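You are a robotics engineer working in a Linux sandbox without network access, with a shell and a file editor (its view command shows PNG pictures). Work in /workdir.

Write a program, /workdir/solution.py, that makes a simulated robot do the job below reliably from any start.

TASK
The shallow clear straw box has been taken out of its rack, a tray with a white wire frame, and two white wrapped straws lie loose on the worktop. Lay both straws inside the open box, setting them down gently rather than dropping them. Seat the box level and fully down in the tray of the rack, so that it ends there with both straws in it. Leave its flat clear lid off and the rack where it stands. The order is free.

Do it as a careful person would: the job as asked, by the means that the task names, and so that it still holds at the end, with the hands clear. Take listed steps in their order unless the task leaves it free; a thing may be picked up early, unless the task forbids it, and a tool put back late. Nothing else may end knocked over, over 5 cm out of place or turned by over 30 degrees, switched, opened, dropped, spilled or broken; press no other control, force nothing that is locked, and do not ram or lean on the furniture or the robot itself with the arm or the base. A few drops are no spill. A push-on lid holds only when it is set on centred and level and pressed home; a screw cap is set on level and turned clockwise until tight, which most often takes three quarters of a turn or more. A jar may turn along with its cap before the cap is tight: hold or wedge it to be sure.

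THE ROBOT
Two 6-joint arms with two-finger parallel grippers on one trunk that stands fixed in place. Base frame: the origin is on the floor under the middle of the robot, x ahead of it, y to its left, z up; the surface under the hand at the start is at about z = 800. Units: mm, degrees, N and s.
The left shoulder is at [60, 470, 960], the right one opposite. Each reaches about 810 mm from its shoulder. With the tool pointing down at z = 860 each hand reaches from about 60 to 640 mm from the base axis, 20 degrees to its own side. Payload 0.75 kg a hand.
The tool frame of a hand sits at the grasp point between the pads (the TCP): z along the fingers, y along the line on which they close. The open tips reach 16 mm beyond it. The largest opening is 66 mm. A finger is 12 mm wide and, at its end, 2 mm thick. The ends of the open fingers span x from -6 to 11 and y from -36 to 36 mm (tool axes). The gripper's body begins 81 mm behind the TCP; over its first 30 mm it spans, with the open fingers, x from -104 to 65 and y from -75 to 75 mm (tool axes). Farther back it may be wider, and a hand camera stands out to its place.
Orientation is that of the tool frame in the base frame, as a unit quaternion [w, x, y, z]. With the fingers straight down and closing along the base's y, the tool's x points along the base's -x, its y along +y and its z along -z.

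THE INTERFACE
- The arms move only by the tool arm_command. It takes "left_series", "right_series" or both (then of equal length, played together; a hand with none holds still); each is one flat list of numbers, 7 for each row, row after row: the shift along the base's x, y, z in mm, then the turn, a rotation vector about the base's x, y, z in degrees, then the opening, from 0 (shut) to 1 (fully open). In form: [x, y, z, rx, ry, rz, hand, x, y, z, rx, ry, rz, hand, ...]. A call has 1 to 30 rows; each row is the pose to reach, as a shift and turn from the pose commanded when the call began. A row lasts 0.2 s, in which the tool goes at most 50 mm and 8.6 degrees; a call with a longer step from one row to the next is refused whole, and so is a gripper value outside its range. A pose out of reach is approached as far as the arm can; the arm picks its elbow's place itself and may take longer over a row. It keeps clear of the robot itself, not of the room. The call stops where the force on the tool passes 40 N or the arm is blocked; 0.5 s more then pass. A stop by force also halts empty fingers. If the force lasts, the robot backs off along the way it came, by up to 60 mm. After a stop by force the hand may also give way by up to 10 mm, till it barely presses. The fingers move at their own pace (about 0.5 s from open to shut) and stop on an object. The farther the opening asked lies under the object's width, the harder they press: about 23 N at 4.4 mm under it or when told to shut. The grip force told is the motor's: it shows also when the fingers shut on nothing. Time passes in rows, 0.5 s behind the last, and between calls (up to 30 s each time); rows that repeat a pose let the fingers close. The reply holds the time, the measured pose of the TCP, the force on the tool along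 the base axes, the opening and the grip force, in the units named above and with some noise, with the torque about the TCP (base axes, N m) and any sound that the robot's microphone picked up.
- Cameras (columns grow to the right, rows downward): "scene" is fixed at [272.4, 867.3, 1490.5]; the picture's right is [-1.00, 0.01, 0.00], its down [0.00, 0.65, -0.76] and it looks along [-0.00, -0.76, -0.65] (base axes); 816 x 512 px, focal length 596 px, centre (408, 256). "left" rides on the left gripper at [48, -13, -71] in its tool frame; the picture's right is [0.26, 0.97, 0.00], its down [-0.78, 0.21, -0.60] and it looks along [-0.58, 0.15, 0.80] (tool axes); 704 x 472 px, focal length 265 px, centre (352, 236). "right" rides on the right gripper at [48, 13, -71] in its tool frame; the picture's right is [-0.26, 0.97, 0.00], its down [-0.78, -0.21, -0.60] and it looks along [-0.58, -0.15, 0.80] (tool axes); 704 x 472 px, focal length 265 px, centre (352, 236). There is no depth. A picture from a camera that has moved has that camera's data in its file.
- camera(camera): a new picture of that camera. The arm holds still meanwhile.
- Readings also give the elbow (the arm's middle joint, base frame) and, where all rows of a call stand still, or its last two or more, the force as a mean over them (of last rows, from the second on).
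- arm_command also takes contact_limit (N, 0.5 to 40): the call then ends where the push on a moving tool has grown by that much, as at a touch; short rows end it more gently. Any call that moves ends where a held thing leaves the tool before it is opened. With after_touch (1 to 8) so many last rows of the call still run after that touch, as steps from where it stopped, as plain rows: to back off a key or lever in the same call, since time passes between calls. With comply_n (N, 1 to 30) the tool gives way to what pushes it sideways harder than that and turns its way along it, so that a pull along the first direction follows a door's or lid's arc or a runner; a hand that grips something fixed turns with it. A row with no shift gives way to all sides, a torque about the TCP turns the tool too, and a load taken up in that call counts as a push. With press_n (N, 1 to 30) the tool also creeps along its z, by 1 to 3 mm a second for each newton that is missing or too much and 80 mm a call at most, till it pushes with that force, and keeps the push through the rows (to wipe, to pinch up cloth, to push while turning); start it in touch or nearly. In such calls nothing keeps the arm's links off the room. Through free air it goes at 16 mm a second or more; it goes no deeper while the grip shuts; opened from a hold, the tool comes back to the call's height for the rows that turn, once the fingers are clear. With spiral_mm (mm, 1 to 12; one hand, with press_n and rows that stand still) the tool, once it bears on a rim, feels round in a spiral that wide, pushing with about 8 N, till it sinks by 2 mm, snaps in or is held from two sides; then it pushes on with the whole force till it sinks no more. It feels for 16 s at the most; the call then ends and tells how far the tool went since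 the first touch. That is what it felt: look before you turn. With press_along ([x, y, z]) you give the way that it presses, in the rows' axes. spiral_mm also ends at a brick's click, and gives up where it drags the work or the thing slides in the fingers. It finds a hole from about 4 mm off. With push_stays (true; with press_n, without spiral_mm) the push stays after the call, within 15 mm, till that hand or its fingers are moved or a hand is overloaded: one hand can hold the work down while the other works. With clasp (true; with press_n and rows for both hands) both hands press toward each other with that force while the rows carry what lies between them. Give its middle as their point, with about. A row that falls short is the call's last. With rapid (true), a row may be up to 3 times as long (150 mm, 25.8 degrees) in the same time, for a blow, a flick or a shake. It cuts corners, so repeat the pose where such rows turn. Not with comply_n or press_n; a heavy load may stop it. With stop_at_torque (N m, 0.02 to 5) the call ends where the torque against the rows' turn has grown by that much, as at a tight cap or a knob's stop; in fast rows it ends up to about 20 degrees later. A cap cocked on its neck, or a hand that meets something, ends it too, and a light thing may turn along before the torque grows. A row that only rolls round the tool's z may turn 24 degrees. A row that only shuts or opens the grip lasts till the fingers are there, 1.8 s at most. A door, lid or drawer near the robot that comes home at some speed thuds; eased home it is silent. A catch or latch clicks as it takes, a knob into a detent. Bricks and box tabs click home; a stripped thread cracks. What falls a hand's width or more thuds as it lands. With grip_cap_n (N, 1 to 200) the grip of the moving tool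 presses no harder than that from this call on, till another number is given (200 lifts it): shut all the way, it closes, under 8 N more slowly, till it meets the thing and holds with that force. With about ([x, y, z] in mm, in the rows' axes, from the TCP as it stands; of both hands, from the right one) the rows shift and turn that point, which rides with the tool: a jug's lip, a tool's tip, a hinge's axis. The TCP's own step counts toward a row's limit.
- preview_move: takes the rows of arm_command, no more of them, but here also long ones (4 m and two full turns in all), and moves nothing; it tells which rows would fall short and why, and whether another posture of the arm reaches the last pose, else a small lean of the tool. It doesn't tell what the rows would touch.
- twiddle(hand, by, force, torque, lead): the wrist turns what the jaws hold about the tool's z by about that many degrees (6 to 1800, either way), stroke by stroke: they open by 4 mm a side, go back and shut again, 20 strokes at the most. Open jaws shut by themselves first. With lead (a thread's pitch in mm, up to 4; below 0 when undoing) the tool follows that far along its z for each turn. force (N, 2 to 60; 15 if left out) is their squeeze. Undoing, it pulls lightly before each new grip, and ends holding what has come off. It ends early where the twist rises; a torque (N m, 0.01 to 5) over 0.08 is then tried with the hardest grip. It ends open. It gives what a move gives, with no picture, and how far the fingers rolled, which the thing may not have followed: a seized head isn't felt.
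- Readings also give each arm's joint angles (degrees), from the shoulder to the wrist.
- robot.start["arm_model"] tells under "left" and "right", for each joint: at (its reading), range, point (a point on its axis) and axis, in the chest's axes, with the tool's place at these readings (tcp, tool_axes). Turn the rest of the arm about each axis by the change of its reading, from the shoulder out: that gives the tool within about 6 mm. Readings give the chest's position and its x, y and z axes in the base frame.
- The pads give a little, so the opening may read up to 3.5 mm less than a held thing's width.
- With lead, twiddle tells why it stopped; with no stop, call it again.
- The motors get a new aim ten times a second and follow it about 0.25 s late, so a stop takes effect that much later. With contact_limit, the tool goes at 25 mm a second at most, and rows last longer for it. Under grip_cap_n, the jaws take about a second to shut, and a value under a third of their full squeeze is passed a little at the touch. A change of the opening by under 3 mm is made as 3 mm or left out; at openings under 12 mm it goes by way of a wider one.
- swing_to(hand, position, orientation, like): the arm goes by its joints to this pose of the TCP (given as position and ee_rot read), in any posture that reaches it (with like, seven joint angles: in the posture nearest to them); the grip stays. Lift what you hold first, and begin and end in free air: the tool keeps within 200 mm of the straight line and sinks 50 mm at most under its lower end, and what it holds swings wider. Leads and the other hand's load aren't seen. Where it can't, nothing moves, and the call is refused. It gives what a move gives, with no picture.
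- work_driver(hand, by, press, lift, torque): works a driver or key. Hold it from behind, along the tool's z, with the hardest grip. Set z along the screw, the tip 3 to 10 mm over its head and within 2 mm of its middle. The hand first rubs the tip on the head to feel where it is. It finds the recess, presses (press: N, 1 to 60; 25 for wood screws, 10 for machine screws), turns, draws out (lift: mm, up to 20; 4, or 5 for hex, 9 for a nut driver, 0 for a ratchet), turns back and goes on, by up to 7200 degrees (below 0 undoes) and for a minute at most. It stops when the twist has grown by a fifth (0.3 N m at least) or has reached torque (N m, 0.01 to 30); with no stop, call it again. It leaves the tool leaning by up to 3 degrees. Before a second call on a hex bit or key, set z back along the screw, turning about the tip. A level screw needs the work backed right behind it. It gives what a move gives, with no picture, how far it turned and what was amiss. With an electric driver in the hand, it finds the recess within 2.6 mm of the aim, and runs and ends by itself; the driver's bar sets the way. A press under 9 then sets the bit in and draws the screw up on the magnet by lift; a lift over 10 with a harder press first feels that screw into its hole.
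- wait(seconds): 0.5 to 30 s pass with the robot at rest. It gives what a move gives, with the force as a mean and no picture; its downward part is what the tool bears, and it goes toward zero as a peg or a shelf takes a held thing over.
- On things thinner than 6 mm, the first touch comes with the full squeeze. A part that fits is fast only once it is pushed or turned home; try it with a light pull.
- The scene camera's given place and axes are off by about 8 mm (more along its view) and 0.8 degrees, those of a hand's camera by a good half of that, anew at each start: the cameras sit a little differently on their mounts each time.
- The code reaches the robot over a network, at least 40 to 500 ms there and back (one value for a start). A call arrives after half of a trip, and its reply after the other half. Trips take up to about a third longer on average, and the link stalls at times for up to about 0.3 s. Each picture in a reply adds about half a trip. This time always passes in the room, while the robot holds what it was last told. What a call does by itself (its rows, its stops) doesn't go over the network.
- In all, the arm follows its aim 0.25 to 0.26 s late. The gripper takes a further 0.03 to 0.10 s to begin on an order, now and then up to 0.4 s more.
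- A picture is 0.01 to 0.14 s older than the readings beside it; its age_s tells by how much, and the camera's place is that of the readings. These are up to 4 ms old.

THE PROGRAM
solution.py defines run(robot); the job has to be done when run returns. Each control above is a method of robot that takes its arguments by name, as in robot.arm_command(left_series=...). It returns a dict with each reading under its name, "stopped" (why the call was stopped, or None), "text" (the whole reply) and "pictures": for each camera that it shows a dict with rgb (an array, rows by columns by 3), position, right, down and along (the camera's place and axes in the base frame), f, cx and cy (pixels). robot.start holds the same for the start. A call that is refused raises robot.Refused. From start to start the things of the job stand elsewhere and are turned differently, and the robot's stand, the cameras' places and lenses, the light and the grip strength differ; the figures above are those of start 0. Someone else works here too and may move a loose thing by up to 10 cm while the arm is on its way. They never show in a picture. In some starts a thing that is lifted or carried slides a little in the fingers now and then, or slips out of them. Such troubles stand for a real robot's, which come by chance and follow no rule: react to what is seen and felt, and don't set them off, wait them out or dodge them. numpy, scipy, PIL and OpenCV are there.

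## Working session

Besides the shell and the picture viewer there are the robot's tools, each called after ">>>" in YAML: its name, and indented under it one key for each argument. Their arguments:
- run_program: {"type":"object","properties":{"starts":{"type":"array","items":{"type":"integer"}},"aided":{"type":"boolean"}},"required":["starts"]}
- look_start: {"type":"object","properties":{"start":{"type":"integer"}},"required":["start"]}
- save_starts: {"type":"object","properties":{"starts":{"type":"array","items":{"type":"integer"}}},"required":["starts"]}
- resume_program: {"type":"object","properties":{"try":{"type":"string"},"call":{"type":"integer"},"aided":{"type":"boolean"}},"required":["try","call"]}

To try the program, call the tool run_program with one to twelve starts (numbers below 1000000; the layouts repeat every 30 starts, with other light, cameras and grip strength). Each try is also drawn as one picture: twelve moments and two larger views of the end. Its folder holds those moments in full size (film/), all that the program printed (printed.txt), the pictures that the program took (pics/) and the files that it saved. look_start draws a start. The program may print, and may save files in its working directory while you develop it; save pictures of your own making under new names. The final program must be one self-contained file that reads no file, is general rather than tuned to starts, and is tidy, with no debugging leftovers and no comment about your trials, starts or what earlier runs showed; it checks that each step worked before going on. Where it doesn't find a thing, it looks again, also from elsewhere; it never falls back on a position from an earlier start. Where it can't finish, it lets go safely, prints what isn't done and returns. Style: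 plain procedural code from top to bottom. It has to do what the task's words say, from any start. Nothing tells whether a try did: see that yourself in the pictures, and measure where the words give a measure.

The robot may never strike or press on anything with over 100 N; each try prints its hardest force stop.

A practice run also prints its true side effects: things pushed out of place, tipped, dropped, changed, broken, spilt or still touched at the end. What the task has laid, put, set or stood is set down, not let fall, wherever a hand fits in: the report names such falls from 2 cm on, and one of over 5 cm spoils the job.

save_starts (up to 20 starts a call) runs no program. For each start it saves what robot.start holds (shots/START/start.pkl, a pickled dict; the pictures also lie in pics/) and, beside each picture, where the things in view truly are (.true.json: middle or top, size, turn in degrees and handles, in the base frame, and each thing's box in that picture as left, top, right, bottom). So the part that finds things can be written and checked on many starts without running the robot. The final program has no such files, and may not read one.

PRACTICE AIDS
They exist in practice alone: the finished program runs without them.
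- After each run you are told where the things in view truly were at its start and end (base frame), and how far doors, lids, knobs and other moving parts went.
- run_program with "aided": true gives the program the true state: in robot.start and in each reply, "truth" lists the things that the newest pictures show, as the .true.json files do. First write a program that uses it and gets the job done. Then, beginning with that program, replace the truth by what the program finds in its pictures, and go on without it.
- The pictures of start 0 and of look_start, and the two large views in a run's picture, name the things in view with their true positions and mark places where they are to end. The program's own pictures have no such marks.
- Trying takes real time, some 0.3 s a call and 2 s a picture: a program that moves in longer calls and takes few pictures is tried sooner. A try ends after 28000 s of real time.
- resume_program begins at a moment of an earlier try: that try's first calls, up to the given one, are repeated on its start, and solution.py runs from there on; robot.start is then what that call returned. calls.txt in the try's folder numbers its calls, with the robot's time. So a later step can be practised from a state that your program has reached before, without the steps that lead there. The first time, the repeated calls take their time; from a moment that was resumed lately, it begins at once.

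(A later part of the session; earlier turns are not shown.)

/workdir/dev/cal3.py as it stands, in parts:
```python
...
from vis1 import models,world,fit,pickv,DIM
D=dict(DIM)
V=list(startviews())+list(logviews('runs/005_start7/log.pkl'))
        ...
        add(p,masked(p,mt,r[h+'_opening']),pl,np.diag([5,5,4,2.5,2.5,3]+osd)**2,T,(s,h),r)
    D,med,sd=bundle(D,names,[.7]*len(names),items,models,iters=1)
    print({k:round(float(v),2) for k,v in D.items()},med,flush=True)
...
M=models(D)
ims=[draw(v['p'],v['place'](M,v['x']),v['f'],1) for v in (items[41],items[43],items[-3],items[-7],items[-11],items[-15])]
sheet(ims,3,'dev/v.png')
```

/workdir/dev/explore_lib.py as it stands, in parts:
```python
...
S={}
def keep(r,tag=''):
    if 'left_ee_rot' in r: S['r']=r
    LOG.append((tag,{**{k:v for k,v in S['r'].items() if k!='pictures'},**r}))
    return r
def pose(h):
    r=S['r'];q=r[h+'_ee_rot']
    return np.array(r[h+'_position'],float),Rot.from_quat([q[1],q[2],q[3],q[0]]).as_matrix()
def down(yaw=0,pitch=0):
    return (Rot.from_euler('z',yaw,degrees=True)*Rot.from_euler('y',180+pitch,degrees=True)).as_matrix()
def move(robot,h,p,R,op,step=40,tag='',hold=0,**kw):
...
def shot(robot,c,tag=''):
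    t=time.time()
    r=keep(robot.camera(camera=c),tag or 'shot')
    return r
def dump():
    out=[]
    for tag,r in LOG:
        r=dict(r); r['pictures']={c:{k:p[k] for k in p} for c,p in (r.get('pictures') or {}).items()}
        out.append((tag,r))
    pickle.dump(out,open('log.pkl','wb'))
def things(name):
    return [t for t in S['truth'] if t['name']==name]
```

```bash
cd /workdir; sed -i "s/^D=dict(DIM)/D=pickle.load(open('dev\/D.pkl','rb'))/; s/\[.7\]\*len/[1.5]*len/; s/iters=1/iters=2/" dev/cal3.py; sed -i "s/(items\[41\],items\[43\],items\[-3\],items\[-7\],items\[-11\],items\[-15\])/(items[-6],items[-2],items[-1],items[-13])/; s/v\['f'\],1)/v['f'],2,(120,0,620,330))/; s/sheet(ims,3/sheet(ims,2/" dev/cal3.py
export OMP_NUM_THREADS=1 OPENBLAS_NUM_THREADS=1; time timeout 560 python3 dev/cal3.py | cut -c1-760 > dev/o.txt; head -3 dev/o.txt; tail -22 dev/o.txt | cut -c1-80
```

```text
{'bx': 58.64, 'by': 87.72, 'bz': 39.11, 'br': 11.27, 'fx': -0.45, 'fz': -35.72, 'tx': 76.69, 'ty': 99.74, 'tz': 18.7, 'tr': 22.83, 'trr': 1.38, 'ti': -5.09, 'tb': -15.27, 'px': -68.96, 'pxt': -68.91, 'p1': -15.01, 'p2': 86.02, 'p1t': -14.9, 'p2t': 86.34, 'top': 200.85, 'k0': -65.5, 'k1': -15.06, 'k2': 35.73, 'k3': 85.01, 'k4': 136.56, 'kx': -4.0, 'barx': -68.8, 'barx2': -68.85, 'top2': 200.78, 'kz': 200.98, 'kz0': 202.11, 'ke': 202.9, 'ke0': 200.78, 'sl': 77.12, 'sw': 3.85, 'sz': 4.24, 'sb': 0.29, 'sr': 1.76, 'rp': 2.98, 'rb': 3.65, 'rk': 3.2, 'bias': 0.07} 0.17503816894153612
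{'bx': 58.61, 'by': 87.69, 'bz': 39.15, 'br': 11.26, 'fx': -0.45, 'fz': -35.68, 'tx': 76.9, 'ty': 99.97, 'tz': 18.69, 'tr': 23.06, 'trr': 1.23, 'ti': -5.4, 'tb': -15.6, 'px': -69.01, 'pxt': -68.96, 'p1': -15.01, 'p2': 85.52, 'p1t': -14.79, 'p2t': 85.92, 'top': 200.64, 'k0': -64.7, 'k1': -14.86, 'k2': 35.97, 'k3': 84.94, 'k4': 136.8, 'kx': -4.0, 'barx': -68.91, 'barx2': -69.0, 'top2': 200.48, 'kz': 200.62, 'kz0': 202.28, 'ke': 202.48, 'ke0': 200.39, 'sl': 76.93, 'sw': 3.68, 'sz': 4.48, 'sb': -0.3, 'sr': 1.94, 'rp': 2.97, 'rb': 3.64, 'rk': 3.19, 'bias': 0.07} 0.17161115001362953
{'bx': 58.61, 'by': 87.7, 'bz': 39.14, 'br': 11.24, 'fx': -0.43, 'fz': -35.68, 'tx': 76.95, 'ty': 100.06, 'tz': 18.74, 'tr': 23.2, 'trr': 1.17, 'ti': -5.42, 'tb': -15.73, 'px': -68.98, 'pxt': -68.86, 'p1': -14.97, 'p2': 85.06, 'p1t': -14.98, 'p2t': 85.4, 'top': 200.57, 'k0': -64.31, 'k1': -14.9, 'k2': 35.98, 'k3': 84.95, 'k4': 136.89, 'kx': -4.0, 'barx': -68.86, 'barx2': -68.95, 'top2': 200.58, 'kz': 199.96, 'kz0': 202.7, 'ke': 202.63, 'ke0': 199.87, 'sl': 76.73, 'sw': 3.52, 'sz': 4.22, 'sb': 0.5, 'sr': 2.11, 'rp': 3.03, 'rb': 3.67, 'rk': 3.2, 'bias': 0.06} 0.16534188547075812
(0, 'right') [ 3.8  3.1 -1.9 -4.5 -6.4  0.4] [118, 119] 47 50 0.63 [54.1, 28.0, 
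(3, 'left') [ 1.5  7.5 -1.3  1.   2.7 -1. ] [187, 187] 55 55 0.21 [51.6, 28.5, 0
(5, 'left') [ 1.8  7.1 -1.3  1.1  2.7 -1. ] [202, 202] 56 58 0.2 [51.6, 30.6, 0.
(7, 'left') [ 1.   6.9 -1.3  1.2  2.6 -1. ] [180, 180] 47 47 0.2 [51.4, 30.8, 0.
(9, 'left') [ 1.5  7.1 -1.4  1.1  2.6 -1.1] [214, 214] 58 58 0.23 [51.4, 30.8, 0
(11, 'left') [-2.3  5.5 -4.2  1.9  1.4 -0.5] [139, 139] 42 43 0.41 [50.3, 27.3, 
(13, 'left') [-0.2  7.  -4.3  1.7  1.6 -0.2] [115, 115] 37 37 0.55 [50.0, 26.9, 
(15, 'left') [ 2.7  7.8 -0.   0.8  3.5 -0.5] [115, 115] 43 42 0.67 [49.9, 26.9, 
(17, 'left') [ 1.1  7.  -0.1  1.   2.9 -0.5] [171, 172] 54 59 0.51 [47.0, 31.0, 
(19, 'left') [ 0.7  6.6  0.2  0.8  2.8 -0.6] [186, 186] 54 64 0.35 [44.8, 28.1, 
(21, 'left') [ 1.4  6.8 -1.   1.2  2.9 -0.3] [126, 126] 42 46 0.62 [50.9, 16.2, 
(23, 'left') [ 1.5  8.2 -1.2  1.3  2.6 -0.4] [145, 140] 49 50 0.43 [57.6, 16.3, 
(25, 'left') [-0.2  6.1  0.2  0.7  2.7 -0.5] [210, 210] 57 59 0.27 [42.6, 22.3, 
(37, 'right') [ 7.9  2.3 -1.7 -4.7 -6.6  0.9] [142, 37] 61 68 0.57 [53.4, 8.1, 0
(39, 'right') [ 7.7  1.6 -2.1 -4.4 -6.4  0.5] [128, 129] 47 54 0.65 [53.4, 9.5, 
(41, 'right') [ 7.6  2.6 -1.7 -4.6 -6.4  0.6] [144, 48] 57 64 0.69 [53.4, 9.5, 0
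(43, 'right') [ 7.1  1.  -1.8 -5.6 -5.9  1. ] [130, 130] 49 57 0.37 [44.7, 5.5, 
(45, 'right') [ 8.2  4.1 -1.8 -3.2 -7.5  0.9] [159, 23] 60 70 0.53 [66.4, 5.1, 0
(47, 'right') [ 8.  -0.3 -1.1 -5.9 -5.7  1.1] [287, 289] 89 104 0.54 [44.2, -2.2
[-0.9  0.2  1.3 -0.1 -0.  -0. ] [6.4 7.  6.7 0.4 0.4 0.4]
[-1.8 -1.2 -0.  -0.8  0.3 -0.5] [2.7 4.1 1.1 1.8 1.6 3.2]
[ 0.5  1.1 -0.4 -0.3 -1.  -0.3] [2.9 3.7 1.9 2.2 2.3 2.5]
real	1m33.446s
user	1m34.183s
sys	0m0.617s
```

View /workdir/dev/v.png

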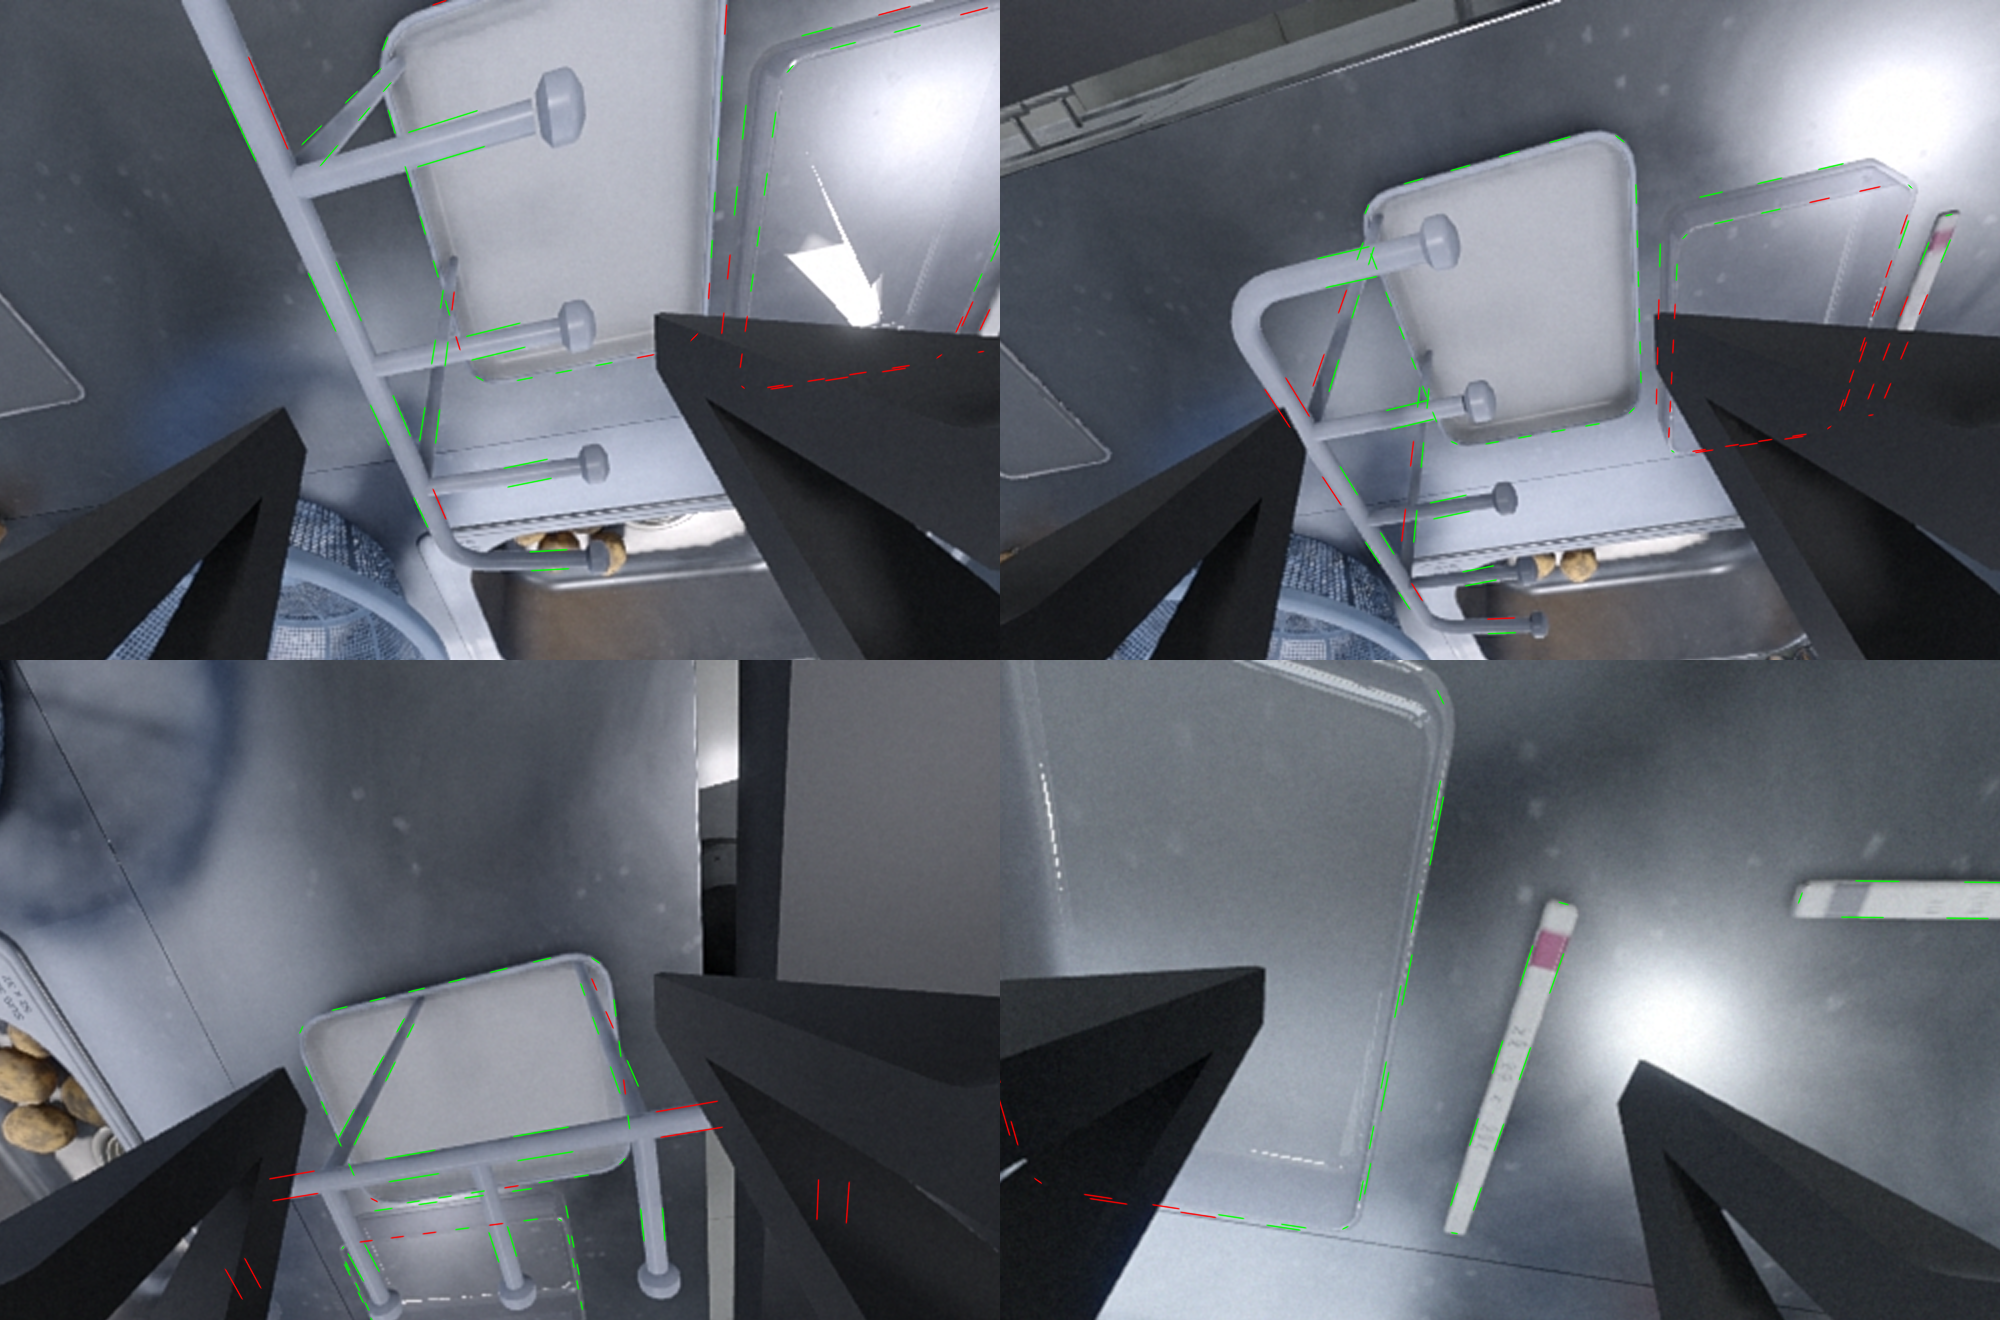

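```bash
cd /workdir; cat > dev/ex2.py <<'E'
def run(robot):
    keep(robot.start,'start')
    S['truth']=robot.start['truth']
    rng=np.random.default_rng(int(robot.start['left_position'][0]*10))
    b=np.array(things('clear straw box')[0]['centre']); b[2]=800
    rk=np.array([t for t in things('cup rack') if 'top' in t][0]['top']); rk[2]=800
    def go(h,p,R,op=1):
        p0,R0=pose(h)
        if np.linalg.norm(Rot.from_matrix(R@R0.T).as_rotvec(degrees=True))>100:
            Rm=Rot.from_rotvec(Rot.from_matrix(R@R0.T).as_rotvec()/2).as_matrix()@R0
            move(robot,h,(p+p0)/2,Rm,op,tag='mid')
        move(robot,h,p,R,op,tag='look',hold=1)
    move(robot,'right',pose('right')[0]+[-30,-30,40],down(),1)
    move(robot,'right',[200,-380,1100],down(),1,tag='park')
    n=0
    while n<16:
        p=np.array([rng.uniform(200,470),rng.uniform(b[1]+60,b[1]+260),rng.uniform(880,1060)])
        aim=(b+[0,60,0]+rng.normal(size=3)*[40,40,0])-p
        yaw=np.degrees(np.arctan2(aim[1],aim[0]))-15
        if not -130<yaw<60 or np.linalg.norm(aim[:2])>1.1*(p[2]-729) or p[1]<rk[1]+270: continue
        R=down(yaw,-rng.choice([0,0,15,30]))
        if np.linalg.norm(p-R[:,2]*200-[60,470,960])>580: continue
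        go('left',p,R);shot(robot,'left');n+=1
    move(robot,'left',[250,400,1100],down(),1,tag='park')
    n=0;k=0
    while n<12 and k<100000:
        k+=1
        p=np.array([rng.uniform(180,420),rng.uniform(rk[1]-330,rk[1]-240),rng.uniform(960,1100)])
        aim=(rk+rng.normal(size=3)*[40,40,0])-p
        yaw=np.degrees(np.arctan2(aim[1],aim[0]))+15
        R=down(yaw,-rng.choice([0,15,30]))
        if np.linalg.norm(p-R[:,2]*200-[60,-470,960])>580 or np.linalg.norm((p-R[:,2]*200-[60,-470,960])[:2])<130 or yaw>120: continue
        go('right',p,R);shot(robot,'right');n+=1
    move(robot,'right',[220,-400,1100],down(45),1,tag='park')
    for dx,dy in ((-120,-60),(-140,20),(-60,-90)):
        go('right',rk+[dx,dy,275],down(30));shot(robot,'right')
    dump()
E
cat dev/explore_lib.py dev/ex2.py > solution.py
```

```text
(no output)
```

>>> run_program:
  starts: [3,6,12,28]
  aided: true

```text
start 3: the program ran to its end; ended at 71 s after 67 calls; force stops 0; side effects: none; picture: runs/006_start3/film.png
truly, at the start (base frame, mm): wrapped straw middle [420.0, 160.0, 803.0], turned 71.0 degrees; clear straw box middle [400.0, 40.0, 820.0], turned -90.0 degrees; wrapped straw middle [332.0, 272.0, 803.0], turned 120.0 degrees; cup rack top [400.0, -134.0, 804.0], turned -104.0 degrees; cup rack middle [421.0, -139.0, 904.0], turned -104.0 degrees; bottle cap middle [616.0, 441.0, 917.0], turned -30.0 degrees; bottle cap middle [671.0, 399.0, 954.0], turned -20.0 degrees; sesame oil bottle middle [616.0, 441.0, 870.0], turned -30.0 degrees; bottle cap middle [663.0, 456.0, 930.0], turned -50.0 degrees; vinegar bottle middle [671.0, 399.0, 880.0], turned -20.0 degrees; bottle cap middle [731.0, 413.0, 981.0], turned 2.0 degrees; chilli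 oil bottle middle [663.0, 456.0, 877.0], turned -50.0 degrees; bottle cap middle [711.0, 481.0, 1035.0], turned -10.0 degrees; oyster sauce bottle middle [731.0, 413.0, 897.0], turned 2.0 degrees; soy sauce bottle middle [711.0, 481.0, 930.0], turned -10.0 degrees; turntable tray middle [691.0, 478.0, 820.0], turned to -0.0 degrees (shut 0.0, open 360.0)
truly, at the end (base frame, mm): wrapped straw middle [420.0, 160.0, 803.0], turned 71.0 degrees; clear straw box middle [400.0, 40.0, 820.0], turned -90.0 degrees; wrapped straw middle [332.0, 272.0, 803.0], turned 120.0 degrees; cup rack top [400.0, -134.0, 804.0], turned -104.0 degrees; cup rack middle [421.0, -139.0, 904.0], turned -104.0 degrees; glove box middle [450.0, 650.0, 821.0], turned -90.0 degrees; straw box lid middle [330.0, -550.0, 802.0], turned -90.0 degrees; sesame oil bottle middle [616.0, 441.0, 870.0], turned -30.0 degrees; blue colander middle [651.0, -446.0, 860.0], turned -90.0 degrees
truly, parts that move: turntable tray turns from 0 (shut) to 360 (open) degrees: -0 at the start, -0 to -0 on the way, -0 at the end
  5.4] [-0.9  1.6  0.6] F [-16.5, 13.9, -4.2] op 66.1 0.0 stop None clk 38.2 pics [] rt 2.0
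park left d [-146.9  260.9  153.1] n 13 err [ 5.5 -4.3  1.1] [ 1.1  0.6 -1. ] F [10.4, -4.9, 5.6] op 66.1 0.0 stop None clk 41.5 pics [] rt 2.6
look right d [  77.7  -70.9 -147.1] n 11 err [-3.9  2.  -0.7] [0.5 0.7 0.5] F [-2.8, 1.9, 3.6] op 66.1 0.2 stop None clk 44.5 pics [] rt 2.4
look right d [149.1  11.2  23.9] n 6 err [ 1.2 -0.7 -0.5] [ 0.2  0.3 -0.2] F [-13.0, -1.8, -4.8] op 66.1 0.1 stop None clk 46.5 pics [] rt 1.7
look right d [-10.1  28.3 107.6] n 3 err [  4.8   0.5 -12.9] [-0.2  1.4  0.4] F [0.9, -0.4, -8.2] op 66.1 0.0 stop None clk 48.0 pics [] rt 1.2
look right d [-138.4   12.7 -115.4] n 5 err [-1.4  1.  11.9] [-1.  -0.7 -1. ] F [10.5, -1.4, 3.5] op 66.1 0.1 stop None clk 50.0 pics [] rt 1.5
look right d [-25.5 -24.4  49.4] n 3 err [-2.8 -2.3 -2.9] [0.  0.3 0. ] F [2.8, -0.5, -7.0] op 66.1 0.1 stop None clk 51.5 pics [] rt 1.2
look right d [-19.8  38.1 -23.4] n 3 err [0.7 0.6 7.3] [ 0.3 -1.6  0.4] F [0.7, -1.5, 4.0] op 66.1 0.0 stop None clk 53.0 pics [] rt 1.2
look right d [118.4 -17.8 -51.4] n 5 err [-5.4  0.6 -4.1] [-0.6  1.   0.2] F [-10.8, 1.2, 0.2] op 66.1 0.0 stop None clk 54.9 pics [] rt 1.5
look right d [ 12.9 -46.9 107.2] n 4 err [ 6.  -1.4  0.9] [ 0.3 -0.2  0.6] F [-10.2, -1.8, -7.2] op 66.1 0.0 stop None clk 56.6 pics [] rt 1.3
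look right d [-166.9   10.1  -54.2] n 5 err [ 2.3 -0.2  1.7] [-0.5 -0.2  0.2] F [10.3, 0.4, 3.5] op 66.1 0.0 stop None clk 58.5 pics [] rt 1.6
look right d [208.1  29.1  85.9] n 6 err [-4.6  0.4 -3.6] [ 0.2  0.4 -0.6] F [-12.3, -2.5, -9.1] op 66.1 0.0 stop None clk 60.6 pics [] rt 1.8
look right d [-68.8  39.1 -63.3] n 3 err [ 1.5  0.1 -3.4] [-0.4  0.8  0.1] F [12.5, 3.2, 4.9] op 66.1 0.1 stop None clk 62.1 pics [] rt 1.1
look right d [-25.7 -17.5  16.5] n 3 err [2.3 1.5 2.4] [ 0.2 -0.9  0.6] F [11.6, 2.3, 2.7] op 66.1 0.1 stop None clk 63.6 pics [] rt 1.1
park right d [-88.2  -6.2  53.2] n 6 err [ 0.  -0.5 -1.4] [-1.2  0.5  0.2] F [1.2, 1.4, -7.4] op 66.1 0.0 stop None clk 65.5 pics [] rt 1.6
look right d [ 60.  206.5 -23.6] n 6 err [-3.9 -1.   3.1] [-0.6 -0.5 -0.3] F [-6.6, -10.6, -5.2] op 66.1 0.0 stop None clk 67.5 pics [] rt 1.6
look right d [-16.1  81.   -3.1] n 3 err [ 2.1  1.5 -0.5] [ 0.4 -0.6 -0.2] F [-7.6, -14.6, -8.9] op 66.1 0.0 stop None clk 69.0 pics [] rt 1.1
look right d [  77.9 -111.5    0.5] n 4 err [ 3.2  3.7 -6.2] [-0.8  1.1 -0.1] F [10.9, 11.0, 3.0] op 66.1 0.0 stop None clk 70.7 pics [] rt 1.3

start 6: the program ran to its end; ended at 75 s after 66 calls; force stops 0; side effects: none; picture: runs/006_start6/film.png
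truly, at the start (base frame, mm): wrapped straw middle [458.0, 175.0, 803.0], turned 87.0 degrees; clear straw box middle [359.0, 39.0, 820.0], turned 80.0 degrees; wrapped straw middle [472.0, 308.0, 803.0], turned -18.0 degrees; cup rack top [470.0, -150.0, 804.0], turned 90.0 degrees; cup rack middle [448.0, -150.0, 904.0], turned 90.0 degrees
truly, at the end (base frame, mm): wrapped straw middle [458.0, 175.0, 803.0], turned 87.0 degrees; clear straw box middle [359.0, 39.0, 820.0], turned 80.0 degrees; wrapped straw middle [472.0, 308.0, 803.0], turned -18.0 degrees; cup rack top [470.0, -150.0, 804.0], turned 90.0 degrees; cup rack middle [448.0, -150.0, 904.0], turned 90.0 degrees; straw box lid middle [380.0, -550.0, 802.0], turned -90.0 degrees; blue colander middle [701.0, -446.0, 860.0], turned -90.0 degrees
truly, parts that move: top left unit drawer slides from 0 (shut) to 273 (open) mm: 0 at the start, 0 to 0 on the way, 0 at the end; turntable tray turns from 0 (shut) to 360 (open) degrees: -0 at the start, -0 to -0 on the way, -0 at the end; top right unit drawer slides from 0 (shut) to 273 (open) mm: 0 at the start, 0 to 0 on the way, 0 at the end
r [-2.6  1.2  4.2] [-0.7  1.2  0.2] F [-15.4, 7.1, -6.3] op 65.9 0.0 stop None clk 38.6 pics [] rt 2.1
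park left d [-204.1  134.8  113.9] n 17 err [ 4.5 -2.7  3.7] [ 1.4  0.6 -0.7] F [8.7, -4.6, 5.3] op 65.9 0.0 stop None clk 43.0 pics [] rt 3.4
look right d [  68.5  -65.7 -125.4] n 10 err [-3.  -0.2  4.8] [0.5 0.2 0.6] F [2.6, 1.4, 7.8] op 65.9 0.0 stop None clk 45.9 pics [] rt 2.5
look right d [40.9 -1.5  3.1] n 3 err [-2.3  0.1 -4.2] [ 0.4  0.4 -0.9] F [-10.3, 4.2, -6.6] op 65.9 0.1 stop None clk 47.6 pics [] rt 1.3
look right d [-77.6  34.7  13.9] n 5 err [ 6.6 -0.5  2. ] [-0.2  0.4  0.7] F [10.9, 1.9, 3.0] op 65.9 0.0 stop None clk 49.8 pics [] rt 1.6
look right d [131.1  13.1  35. ] n 4 err [-7.5  1.1 -4.4] [-0.1  0.7 -0.2] F [-11.6, 0.9, -5.5] op 65.9 0.0 stop None clk 51.8 pics [] rt 1.4
look right d [-52.8 -25.4  33.6] n 4 err [ 4.5  0.  -3.1] [0.3 0.7 0.5] F [1.3, -0.9, -9.7] op 65.9 0.0 stop None clk 53.7 pics [] rt 1.5
look right d [-24.1  32.4  14.6] n 2 err [-0.1 -1.   2.1] [-0.4  0.1  0.2] F [0.2, -0.9, -9.9] op 65.9 0.0 stop None clk 55.4 pics [] rt 1.1
look right d [  2.2 -39.4 -38.5] n 2 err [ 1.1 -0.6  4.3] [ 0.2 -0.3 -0.4] F [10.1, 1.0, 6.5] op 65.9 0.1 stop None clk 57.0 pics [] rt 1.1
look right d [-77.   17.8 -82.2] n 4 err [-0.2  1.1  2.7] [-0.6 -0.6  0.1] F [9.7, 2.1, 6.0] op 65.9 0.0 stop None clk 58.9 pics [] rt 1.4
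look right d [168.4 -11.1  -4.7] n 5 err [-4.1  1.8 -5.6] [-0.1  0.1 -0.1] F [-12.9, 4.0, -4.6] op 65.9 0.1 stop None clk 61.1 pics [] rt 1.6
look right d [-177.5  -13.6   38. ] n 5 err [6.  0.  3.1] [ 0.3 -0.3 -0.1] F [10.5, -0.8, 4.4] op 65.9 0.0 stop None clk 63.2 pics [] rt 1.5
look right d [110.1  27.5  43.7] n 4 err [-4.6 -1.8 -2.1] [-0.   0.  -0.1] F [-10.1, -2.7, -9.6] op 65.9 0.2 stop None clk 65.2 pics [] rt 1.4
look right d [-40.1 -44.3  21.4] n 2 err [5.5 1.2 0.1] [0.  0.2 0.4] F [10.9, 1.8, 5.9] op 65.9 0.0 stop None clk 66.7 pics [] rt 1.1
park right d [-52.2  62.6  34.5] n 4 err [-1.3 -2.4 -2.3] [-0.5  0.8  0.2] F [0.8, -0.6, -10.4] op 65.9 0.1 stop None clk 68.5 pics [] rt 1.3
look right d [131.3 192.4 -22.7] n 6 err [-1.9 -0.4 -0.4] [-0.5 -0.5  0. ] F [-12.0, -12.3, -10.7] op 65.9 0.1 stop None clk 70.6 pics [] rt 1.6
look right d [-18.1  80.4   0.4] n 3 err [ 0.  -0.7 -0.2] [-0.2 -0.5 -0.3] F [-11.8, -15.8, -11.9] op 65.9 0.0 stop None clk 72.3 pics [] rt 1.2
look right d [  80.  -109.3    0.2] n 4 err [ 2.3  4.6 -9.8] [-0.8  1.2  0.3] F [10.4, 8.1, 3.3] op 65.9 0.1 stop None clk 74.3 pics [] rt 1.4

start 12: the program ran to its end; ended at 72 s after 67 calls; force stops 0; side effects: none; picture: runs/006_start12/film.png
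truly, at the start (base frame, mm): wrapped straw middle [439.0, 191.0, 803.0], turned -101.0 degrees; clear straw box middle [295.0, 79.0, 820.0], turned -90.0 degrees; wrapped straw middle [289.0, 296.0, 803.0], turned -130.0 degrees; cup rack top [420.0, -100.0, 804.0], turned 90.0 degrees; cup rack middle [398.0, -100.0, 904.0], turned 90.0 degrees
truly, at the end (base frame, mm): wrapped straw middle [439.0, 191.0, 803.0], turned -101.0 degrees; clear straw box middle [295.0, 79.0, 820.0], turned -90.0 degrees; wrapped straw middle [289.0, 296.0, 803.0], turned -130.0 degrees; cup rack top [420.0, -100.0, 804.0], turned 90.0 degrees; cup rack middle [398.0, -100.0, 904.0], turned 90.0 degrees; blue colander middle [651.0, -396.0, 860.0], turned -90.0 degrees; straw box lid middle [330.0, -500.0, 802.0], turned -90.0 degrees
truly, parts that move: turntable tray turns from 0 (shut) to 360 (open) degrees: -0 at the start, -0 to -0 on the way, -0 at the end; top right unit drawer slides from 0 (shut) to 273 (open) mm: 0 at the start, 0 to 0 on the way, 0 at the end
[ 0.7 -1.7 -1.8] [ 1.6  0.4 -0.5] F [9.0, -7.1, 3.3] op 65.9 0.1 stop None clk 38.4 pics [] rt 2.3
park left d [ 14.6 142.7 117.2] n 8 err [-1.3 -1.1  2.2] [ 0.3 -1.  -0.3] F [-7.0, 2.3, -7.7] op 65.9 0.1 stop None clk 40.7 pics [] rt 1.9
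look right d [   0.7   39.6 -101.2] n 9 err [-0.  -1.3  0.4] [0.2 1.  0.2] F [7.6, 7.3, 6.8] op 65.9 0.0 stop None clk 43.3 pics [] rt 2.5
look right d [-11.6 -18.   57.4] n 2 err [-1.1 -1.5 -1.6] [ 0.5 -0.4  0.3] F [-5.0, -6.8, -10.4] op 65.9 0.1 stop None clk 44.7 pics [] rt 1.1
look right d [224.2  15.8   9. ] n 6 err [ 0.2  2.  -1.6] [-0.   0.3 -0.1] F [-15.0, -3.5, -9.7] op 65.9 0.0 stop None clk 46.9 pics [] rt 1.7
look right d [-136.3  -48.2  -56.1] n 5 err [ 2.3 -0.7  0.4] [-0.2  0.5 -0.2] F [13.1, -0.3, 4.7] op 65.9 0.0 stop None clk 48.8 pics [] rt 1.5
look right d [ -4.9  57.8 -30.5] n 3 err [-0.6 -0.2  0.1] [-0.5 -0.1 -0. ] F [11.6, 1.4, 4.8] op 65.9 0.1 stop None clk 50.4 pics [] rt 1.2
look right d [149.6 -10.8  65.2] n 7 err [-2.7 -0.1  0.8] [ 0.9  0.2 -0.1] F [-14.4, -4.3, -7.6] op 65.9 0.0 stop None clk 52.8 pics [] rt 1.9
look right d [-86.2 -11.5 -44.6] n 4 err [ 3.6  1.  -3. ] [-0.8  1.   0.5] F [14.7, 4.8, 4.1] op 65.9 0.0 stop None clk 54.6 pics [] rt 1.3
look right d [-62.7  -7.9 -51.8] n 4 err [-2.   0.2  3.6] [ 0.1  0.  -0.5] F [12.8, 0.8, 2.4] op 65.9 0.0 stop None clk 56.3 pics [] rt 1.4
look right d [-43.7 -39.3  12.9] n 4 err [-2.7 -1.6 -3.5] [0.2 0.1 0.3] F [3.9, -1.7, -10.6] op 65.9 0.0 stop None clk 58.1 pics [] rt 1.4
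look right d [185.7  44.  126.1] n 6 err [1.3 1.2 2.6] [ 0.6 -0.7 -0.5] F [-14.6, -0.6, -10.7] op 65.9 0.1 stop None clk 60.3 pics [] rt 1.7
look right d [-194.4   -2.1  -99.4] n 6 err [ 3.  -0.3  2.7] [-0.8  0.5  0.4] F [10.4, 2.1, 5.8] op 65.9 0.0 stop None clk 62.5 pics [] rt 1.7
look right d [27.8 -5.2 55.8] n 3 err [-3.5 -0.8 -2.3] [ 0.1 -0.  -0.3] F [-4.9, 3.4, -8.3] op 65.9 0.0 stop None clk 64.1 pics [] rt 1.3
park right d [-21.7 -26.1  41.1] n 5 err [1.3 0.4 1. ] [ 0.2 -0.5  0.5] F [-5.8, -3.7, -9.8] op 65.9 0.1 stop None clk 65.9 pics [] rt 1.3
look right d [ 78.7 239.6 -26. ] n 7 err [ 0.7 -1.6 -2.4] [-0.5  0.2  0.1] F [-8.7, -12.9, -9.0] op 65.9 0.1 stop None clk 68.1 pics [] rt 1.8
look right d [-20.7  81.6   2.4] n 3 err [ 0.  1. -1.] [-0.4 -0.1 -0.3] F [-10.0, -18.6, -10.8] op 65.9 0.0 stop None clk 69.7 pics [] rt 1.2
look right d [  80. -111.    1.] n 4 err [  3.1   5.9 -10.2] [-0.7  1.2  0.1] F [14.6, 15.9, 8.0] op 65.9 0.0 stop None clk 71.5 pics [] rt 1.4

start 28: the program ran to its end; ended at 73 s after 68 calls; force stops 0; side effects: none; picture: runs/006_start28/film.png
truly, at the start (base frame, mm): wrapped straw middle [302.0, 305.0, 803.0], turned -157.0 degrees; clear straw box middle [424.0, 114.0, 820.0], turned 106.0 degrees; wrapped straw middle [442.0, 286.0, 803.0], turned 138.0 degrees; cup rack top [350.0, -117.0, 804.0], turned -171.0 degrees; cup rack middle [353.0, -139.0, 904.0], turned -171.0 degrees; bottle cap middle [616.0, 491.0, 917.0], turned -30.0 degrees; bottle cap middle [671.0, 449.0, 954.0], turned -20.0 degrees; sesame oil bottle middle [616.0, 491.0, 870.0], turned -30.0 degrees; bottle cap middle [663.0, 506.0, 930.0], turned -50.0 degrees; bottle cap middle [711.0, 531.0, 1035.0], turned -10.0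 degrees; vinegar bottle middle [671.0, 449.0, 880.0], turned -20.0 degrees; bottle cap middle [731.0, 463.0, 981.0], turned 2.0 degrees; jar lid middle [638.0, 578.0, 902.0], turned -90.0 degrees; chilli oil bottle middle [663.0, 506.0, 877.0], turned -50.0 degrees
truly, at the end (base frame, mm): wrapped straw middle [302.0, 305.0, 803.0], turned -157.0 degrees; clear straw box middle [424.0, 114.0, 820.0], turned 106.0 degrees; wrapped straw middle [442.0, 286.0, 803.0], turned 138.0 degrees; cup rack top [350.0, -117.0, 804.0], turned -171.0 degrees; cup rack middle [353.0, -139.0, 904.0], turned -171.0 degrees; straw box lid middle [330.0, -500.0, 802.0], turned -90.0 degrees; bottle cap middle [616.0, 491.0, 917.0], turned -30.0 degrees; sesame oil bottle middle [616.0, 491.0, 870.0], turned -30.0 degrees; bottle cap middle [671.0, 449.0, 954.0], turned -20.0 degrees
truly, parts that move: top left unit drawer slides from 0 (shut) to 273 (open) mm: 0 at the start, 0 to 0 on the way, 0 at the end; turntable tray turns from 0 (shut) to 360 (open) degrees: -0 at the start, -0 to -0 on the way, -0 at the end
 -1.8  1.8] [ 0.3 -1.  -0.3] F [-7.7, 2.5, -9.4] op 65.9 0.2 stop None clk 44.0 pics [] rt 1.9
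mid right d [ 80.9   6.7 -37.6] n 7 err [-2.1 -0.6  1.1] [0.6 0.4 0.2] F [-7.1, -0.9, -1.5] op 65.9 0.2 stop None clk 46.1 pics [] rt 2.0
look right d [ 83.    7.4 -38.7] n 7 err [-1.1 -0.7 -2.8] [ 0.5  0.6 -0. ] F [-13.7, -0.2, -7.3] op 65.9 0.1 stop None clk 48.3 pics [] rt 1.9
look right d [ 53.6 -27.1  52.2] n 2 err [ 2.1 -1.2  1.2] [ 0.1 -0.1 -0.1] F [-15.7, -4.0, -10.6] op 65.9 0.1 stop None clk 49.6 pics [] rt 1.1
look right d [-33.  -27.1 -98.3] n 3 err [ 2.   2.  -5.4] [-0.2  1.3  0.1] F [16.2, 3.5, 3.9] op 65.9 0.1 stop None clk 51.1 pics [] rt 1.3
look right d [-141.    59.9  107.7] n 5 err [3.3 1.  0.8] [-1.3 -0.2  0.2] F [3.4, 0.4, -9.8] op 65.9 0.0 stop None clk 53.1 pics [] rt 1.5
look right d [ 78.4 -70.1   0.7] n 3 err [-5.6 -0.5  4.9] [ 0.9 -0.6 -0.2] F [-11.9, 0.1, -7.7] op 65.9 0.0 stop None clk 54.6 pics [] rt 1.2
look right d [ 27.7   9.2 -75.4] n 3 err [ 1.2 -1.7  5.3] [ 0.7 -1.  -0.5] F [1.2, -0.5, 8.3] op 65.9 0.0 stop None clk 56.0 pics [] rt 1.4
look right d [-39.   25.9  51.5] n 4 err [ 3.5  1.1 -9.3] [-0.4  1.5  0.7] F [8.2, 1.1, -1.9] op 65.9 0.1 stop None clk 57.8 pics [] rt 1.4
look right d [ 43.7  32.7 -31.8] n 4 err [-6.4 -2.   4.1] [ 0.3 -0.2  0.5] F [-12.3, -5.0, -6.0] op 65.9 0.1 stop None clk 59.5 pics [] rt 1.4
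look right d [-50.6 -32.2 -65.7] n 3 err [ 4.5  4.7 -2.9] [-0.6  0.3  0.5] F [13.0, 5.3, 3.4] op 65.9 0.0 stop None clk 61.0 pics [] rt 1.3
look right d [17.  17.4 96.7] n 3 err [-2.5 -1.6  2. ] [ 0.2 -0.9 -0.6] F [-12.1, 0.0, -10.4] op 65.9 0.1 stop None clk 62.5 pics [] rt 1.3
look right d [-24.2  22.  -98.6] n 3 err [3.4 1.  1.7] [-0.   0.9 -0. ] F [14.0, 2.3, 3.6] op 65.9 0.1 stop None clk 64.0 pics [] rt 1.2
look right d [ 44.2 -25.7  17.2] n 3 err [-3.8 -1.6 -0.9] [ 0.7 -0.7 -0. ] F [-12.6, -3.1, -7.1] op 65.9 0.0 stop None clk 65.5 pics [] rt 1.2
park right d [-114.4  -14.5  103.2] n 7 err [ 4.3  0.7 -5.2] [-1.1  1.2  0.5] F [1.9, -0.6, -9.7] op 65.9 0.1 stop None clk 67.6 pics [] rt 1.6
look right d [  5.7 222.3 -19.8] n 6 err [-3.7 -4.8  5.2] [-0.7 -0.5 -0.1] F [-6.3, -13.9, -8.6] op 65.9 0.0 stop None clk 69.6 pics [] rt 1.7
look right d [-16.3  84.8  -5.2] n 3 err [ 3.7  2.6 -3.5] [ 0.1 -0.8 -0.1] F [-6.6, -17.4, -10.6] op 65.9 0.2 stop None clk 71.1 pics [] rt 1.2
look right d [  76.3 -112.6    3.5] n 4 err [-0.7  4.6 -4.7] [-0.7  1.  -0.1] F [10.7, 13.6, 7.4] op 65.9 0.0 stop None clk 73.0 pics [] rt 1.4
```

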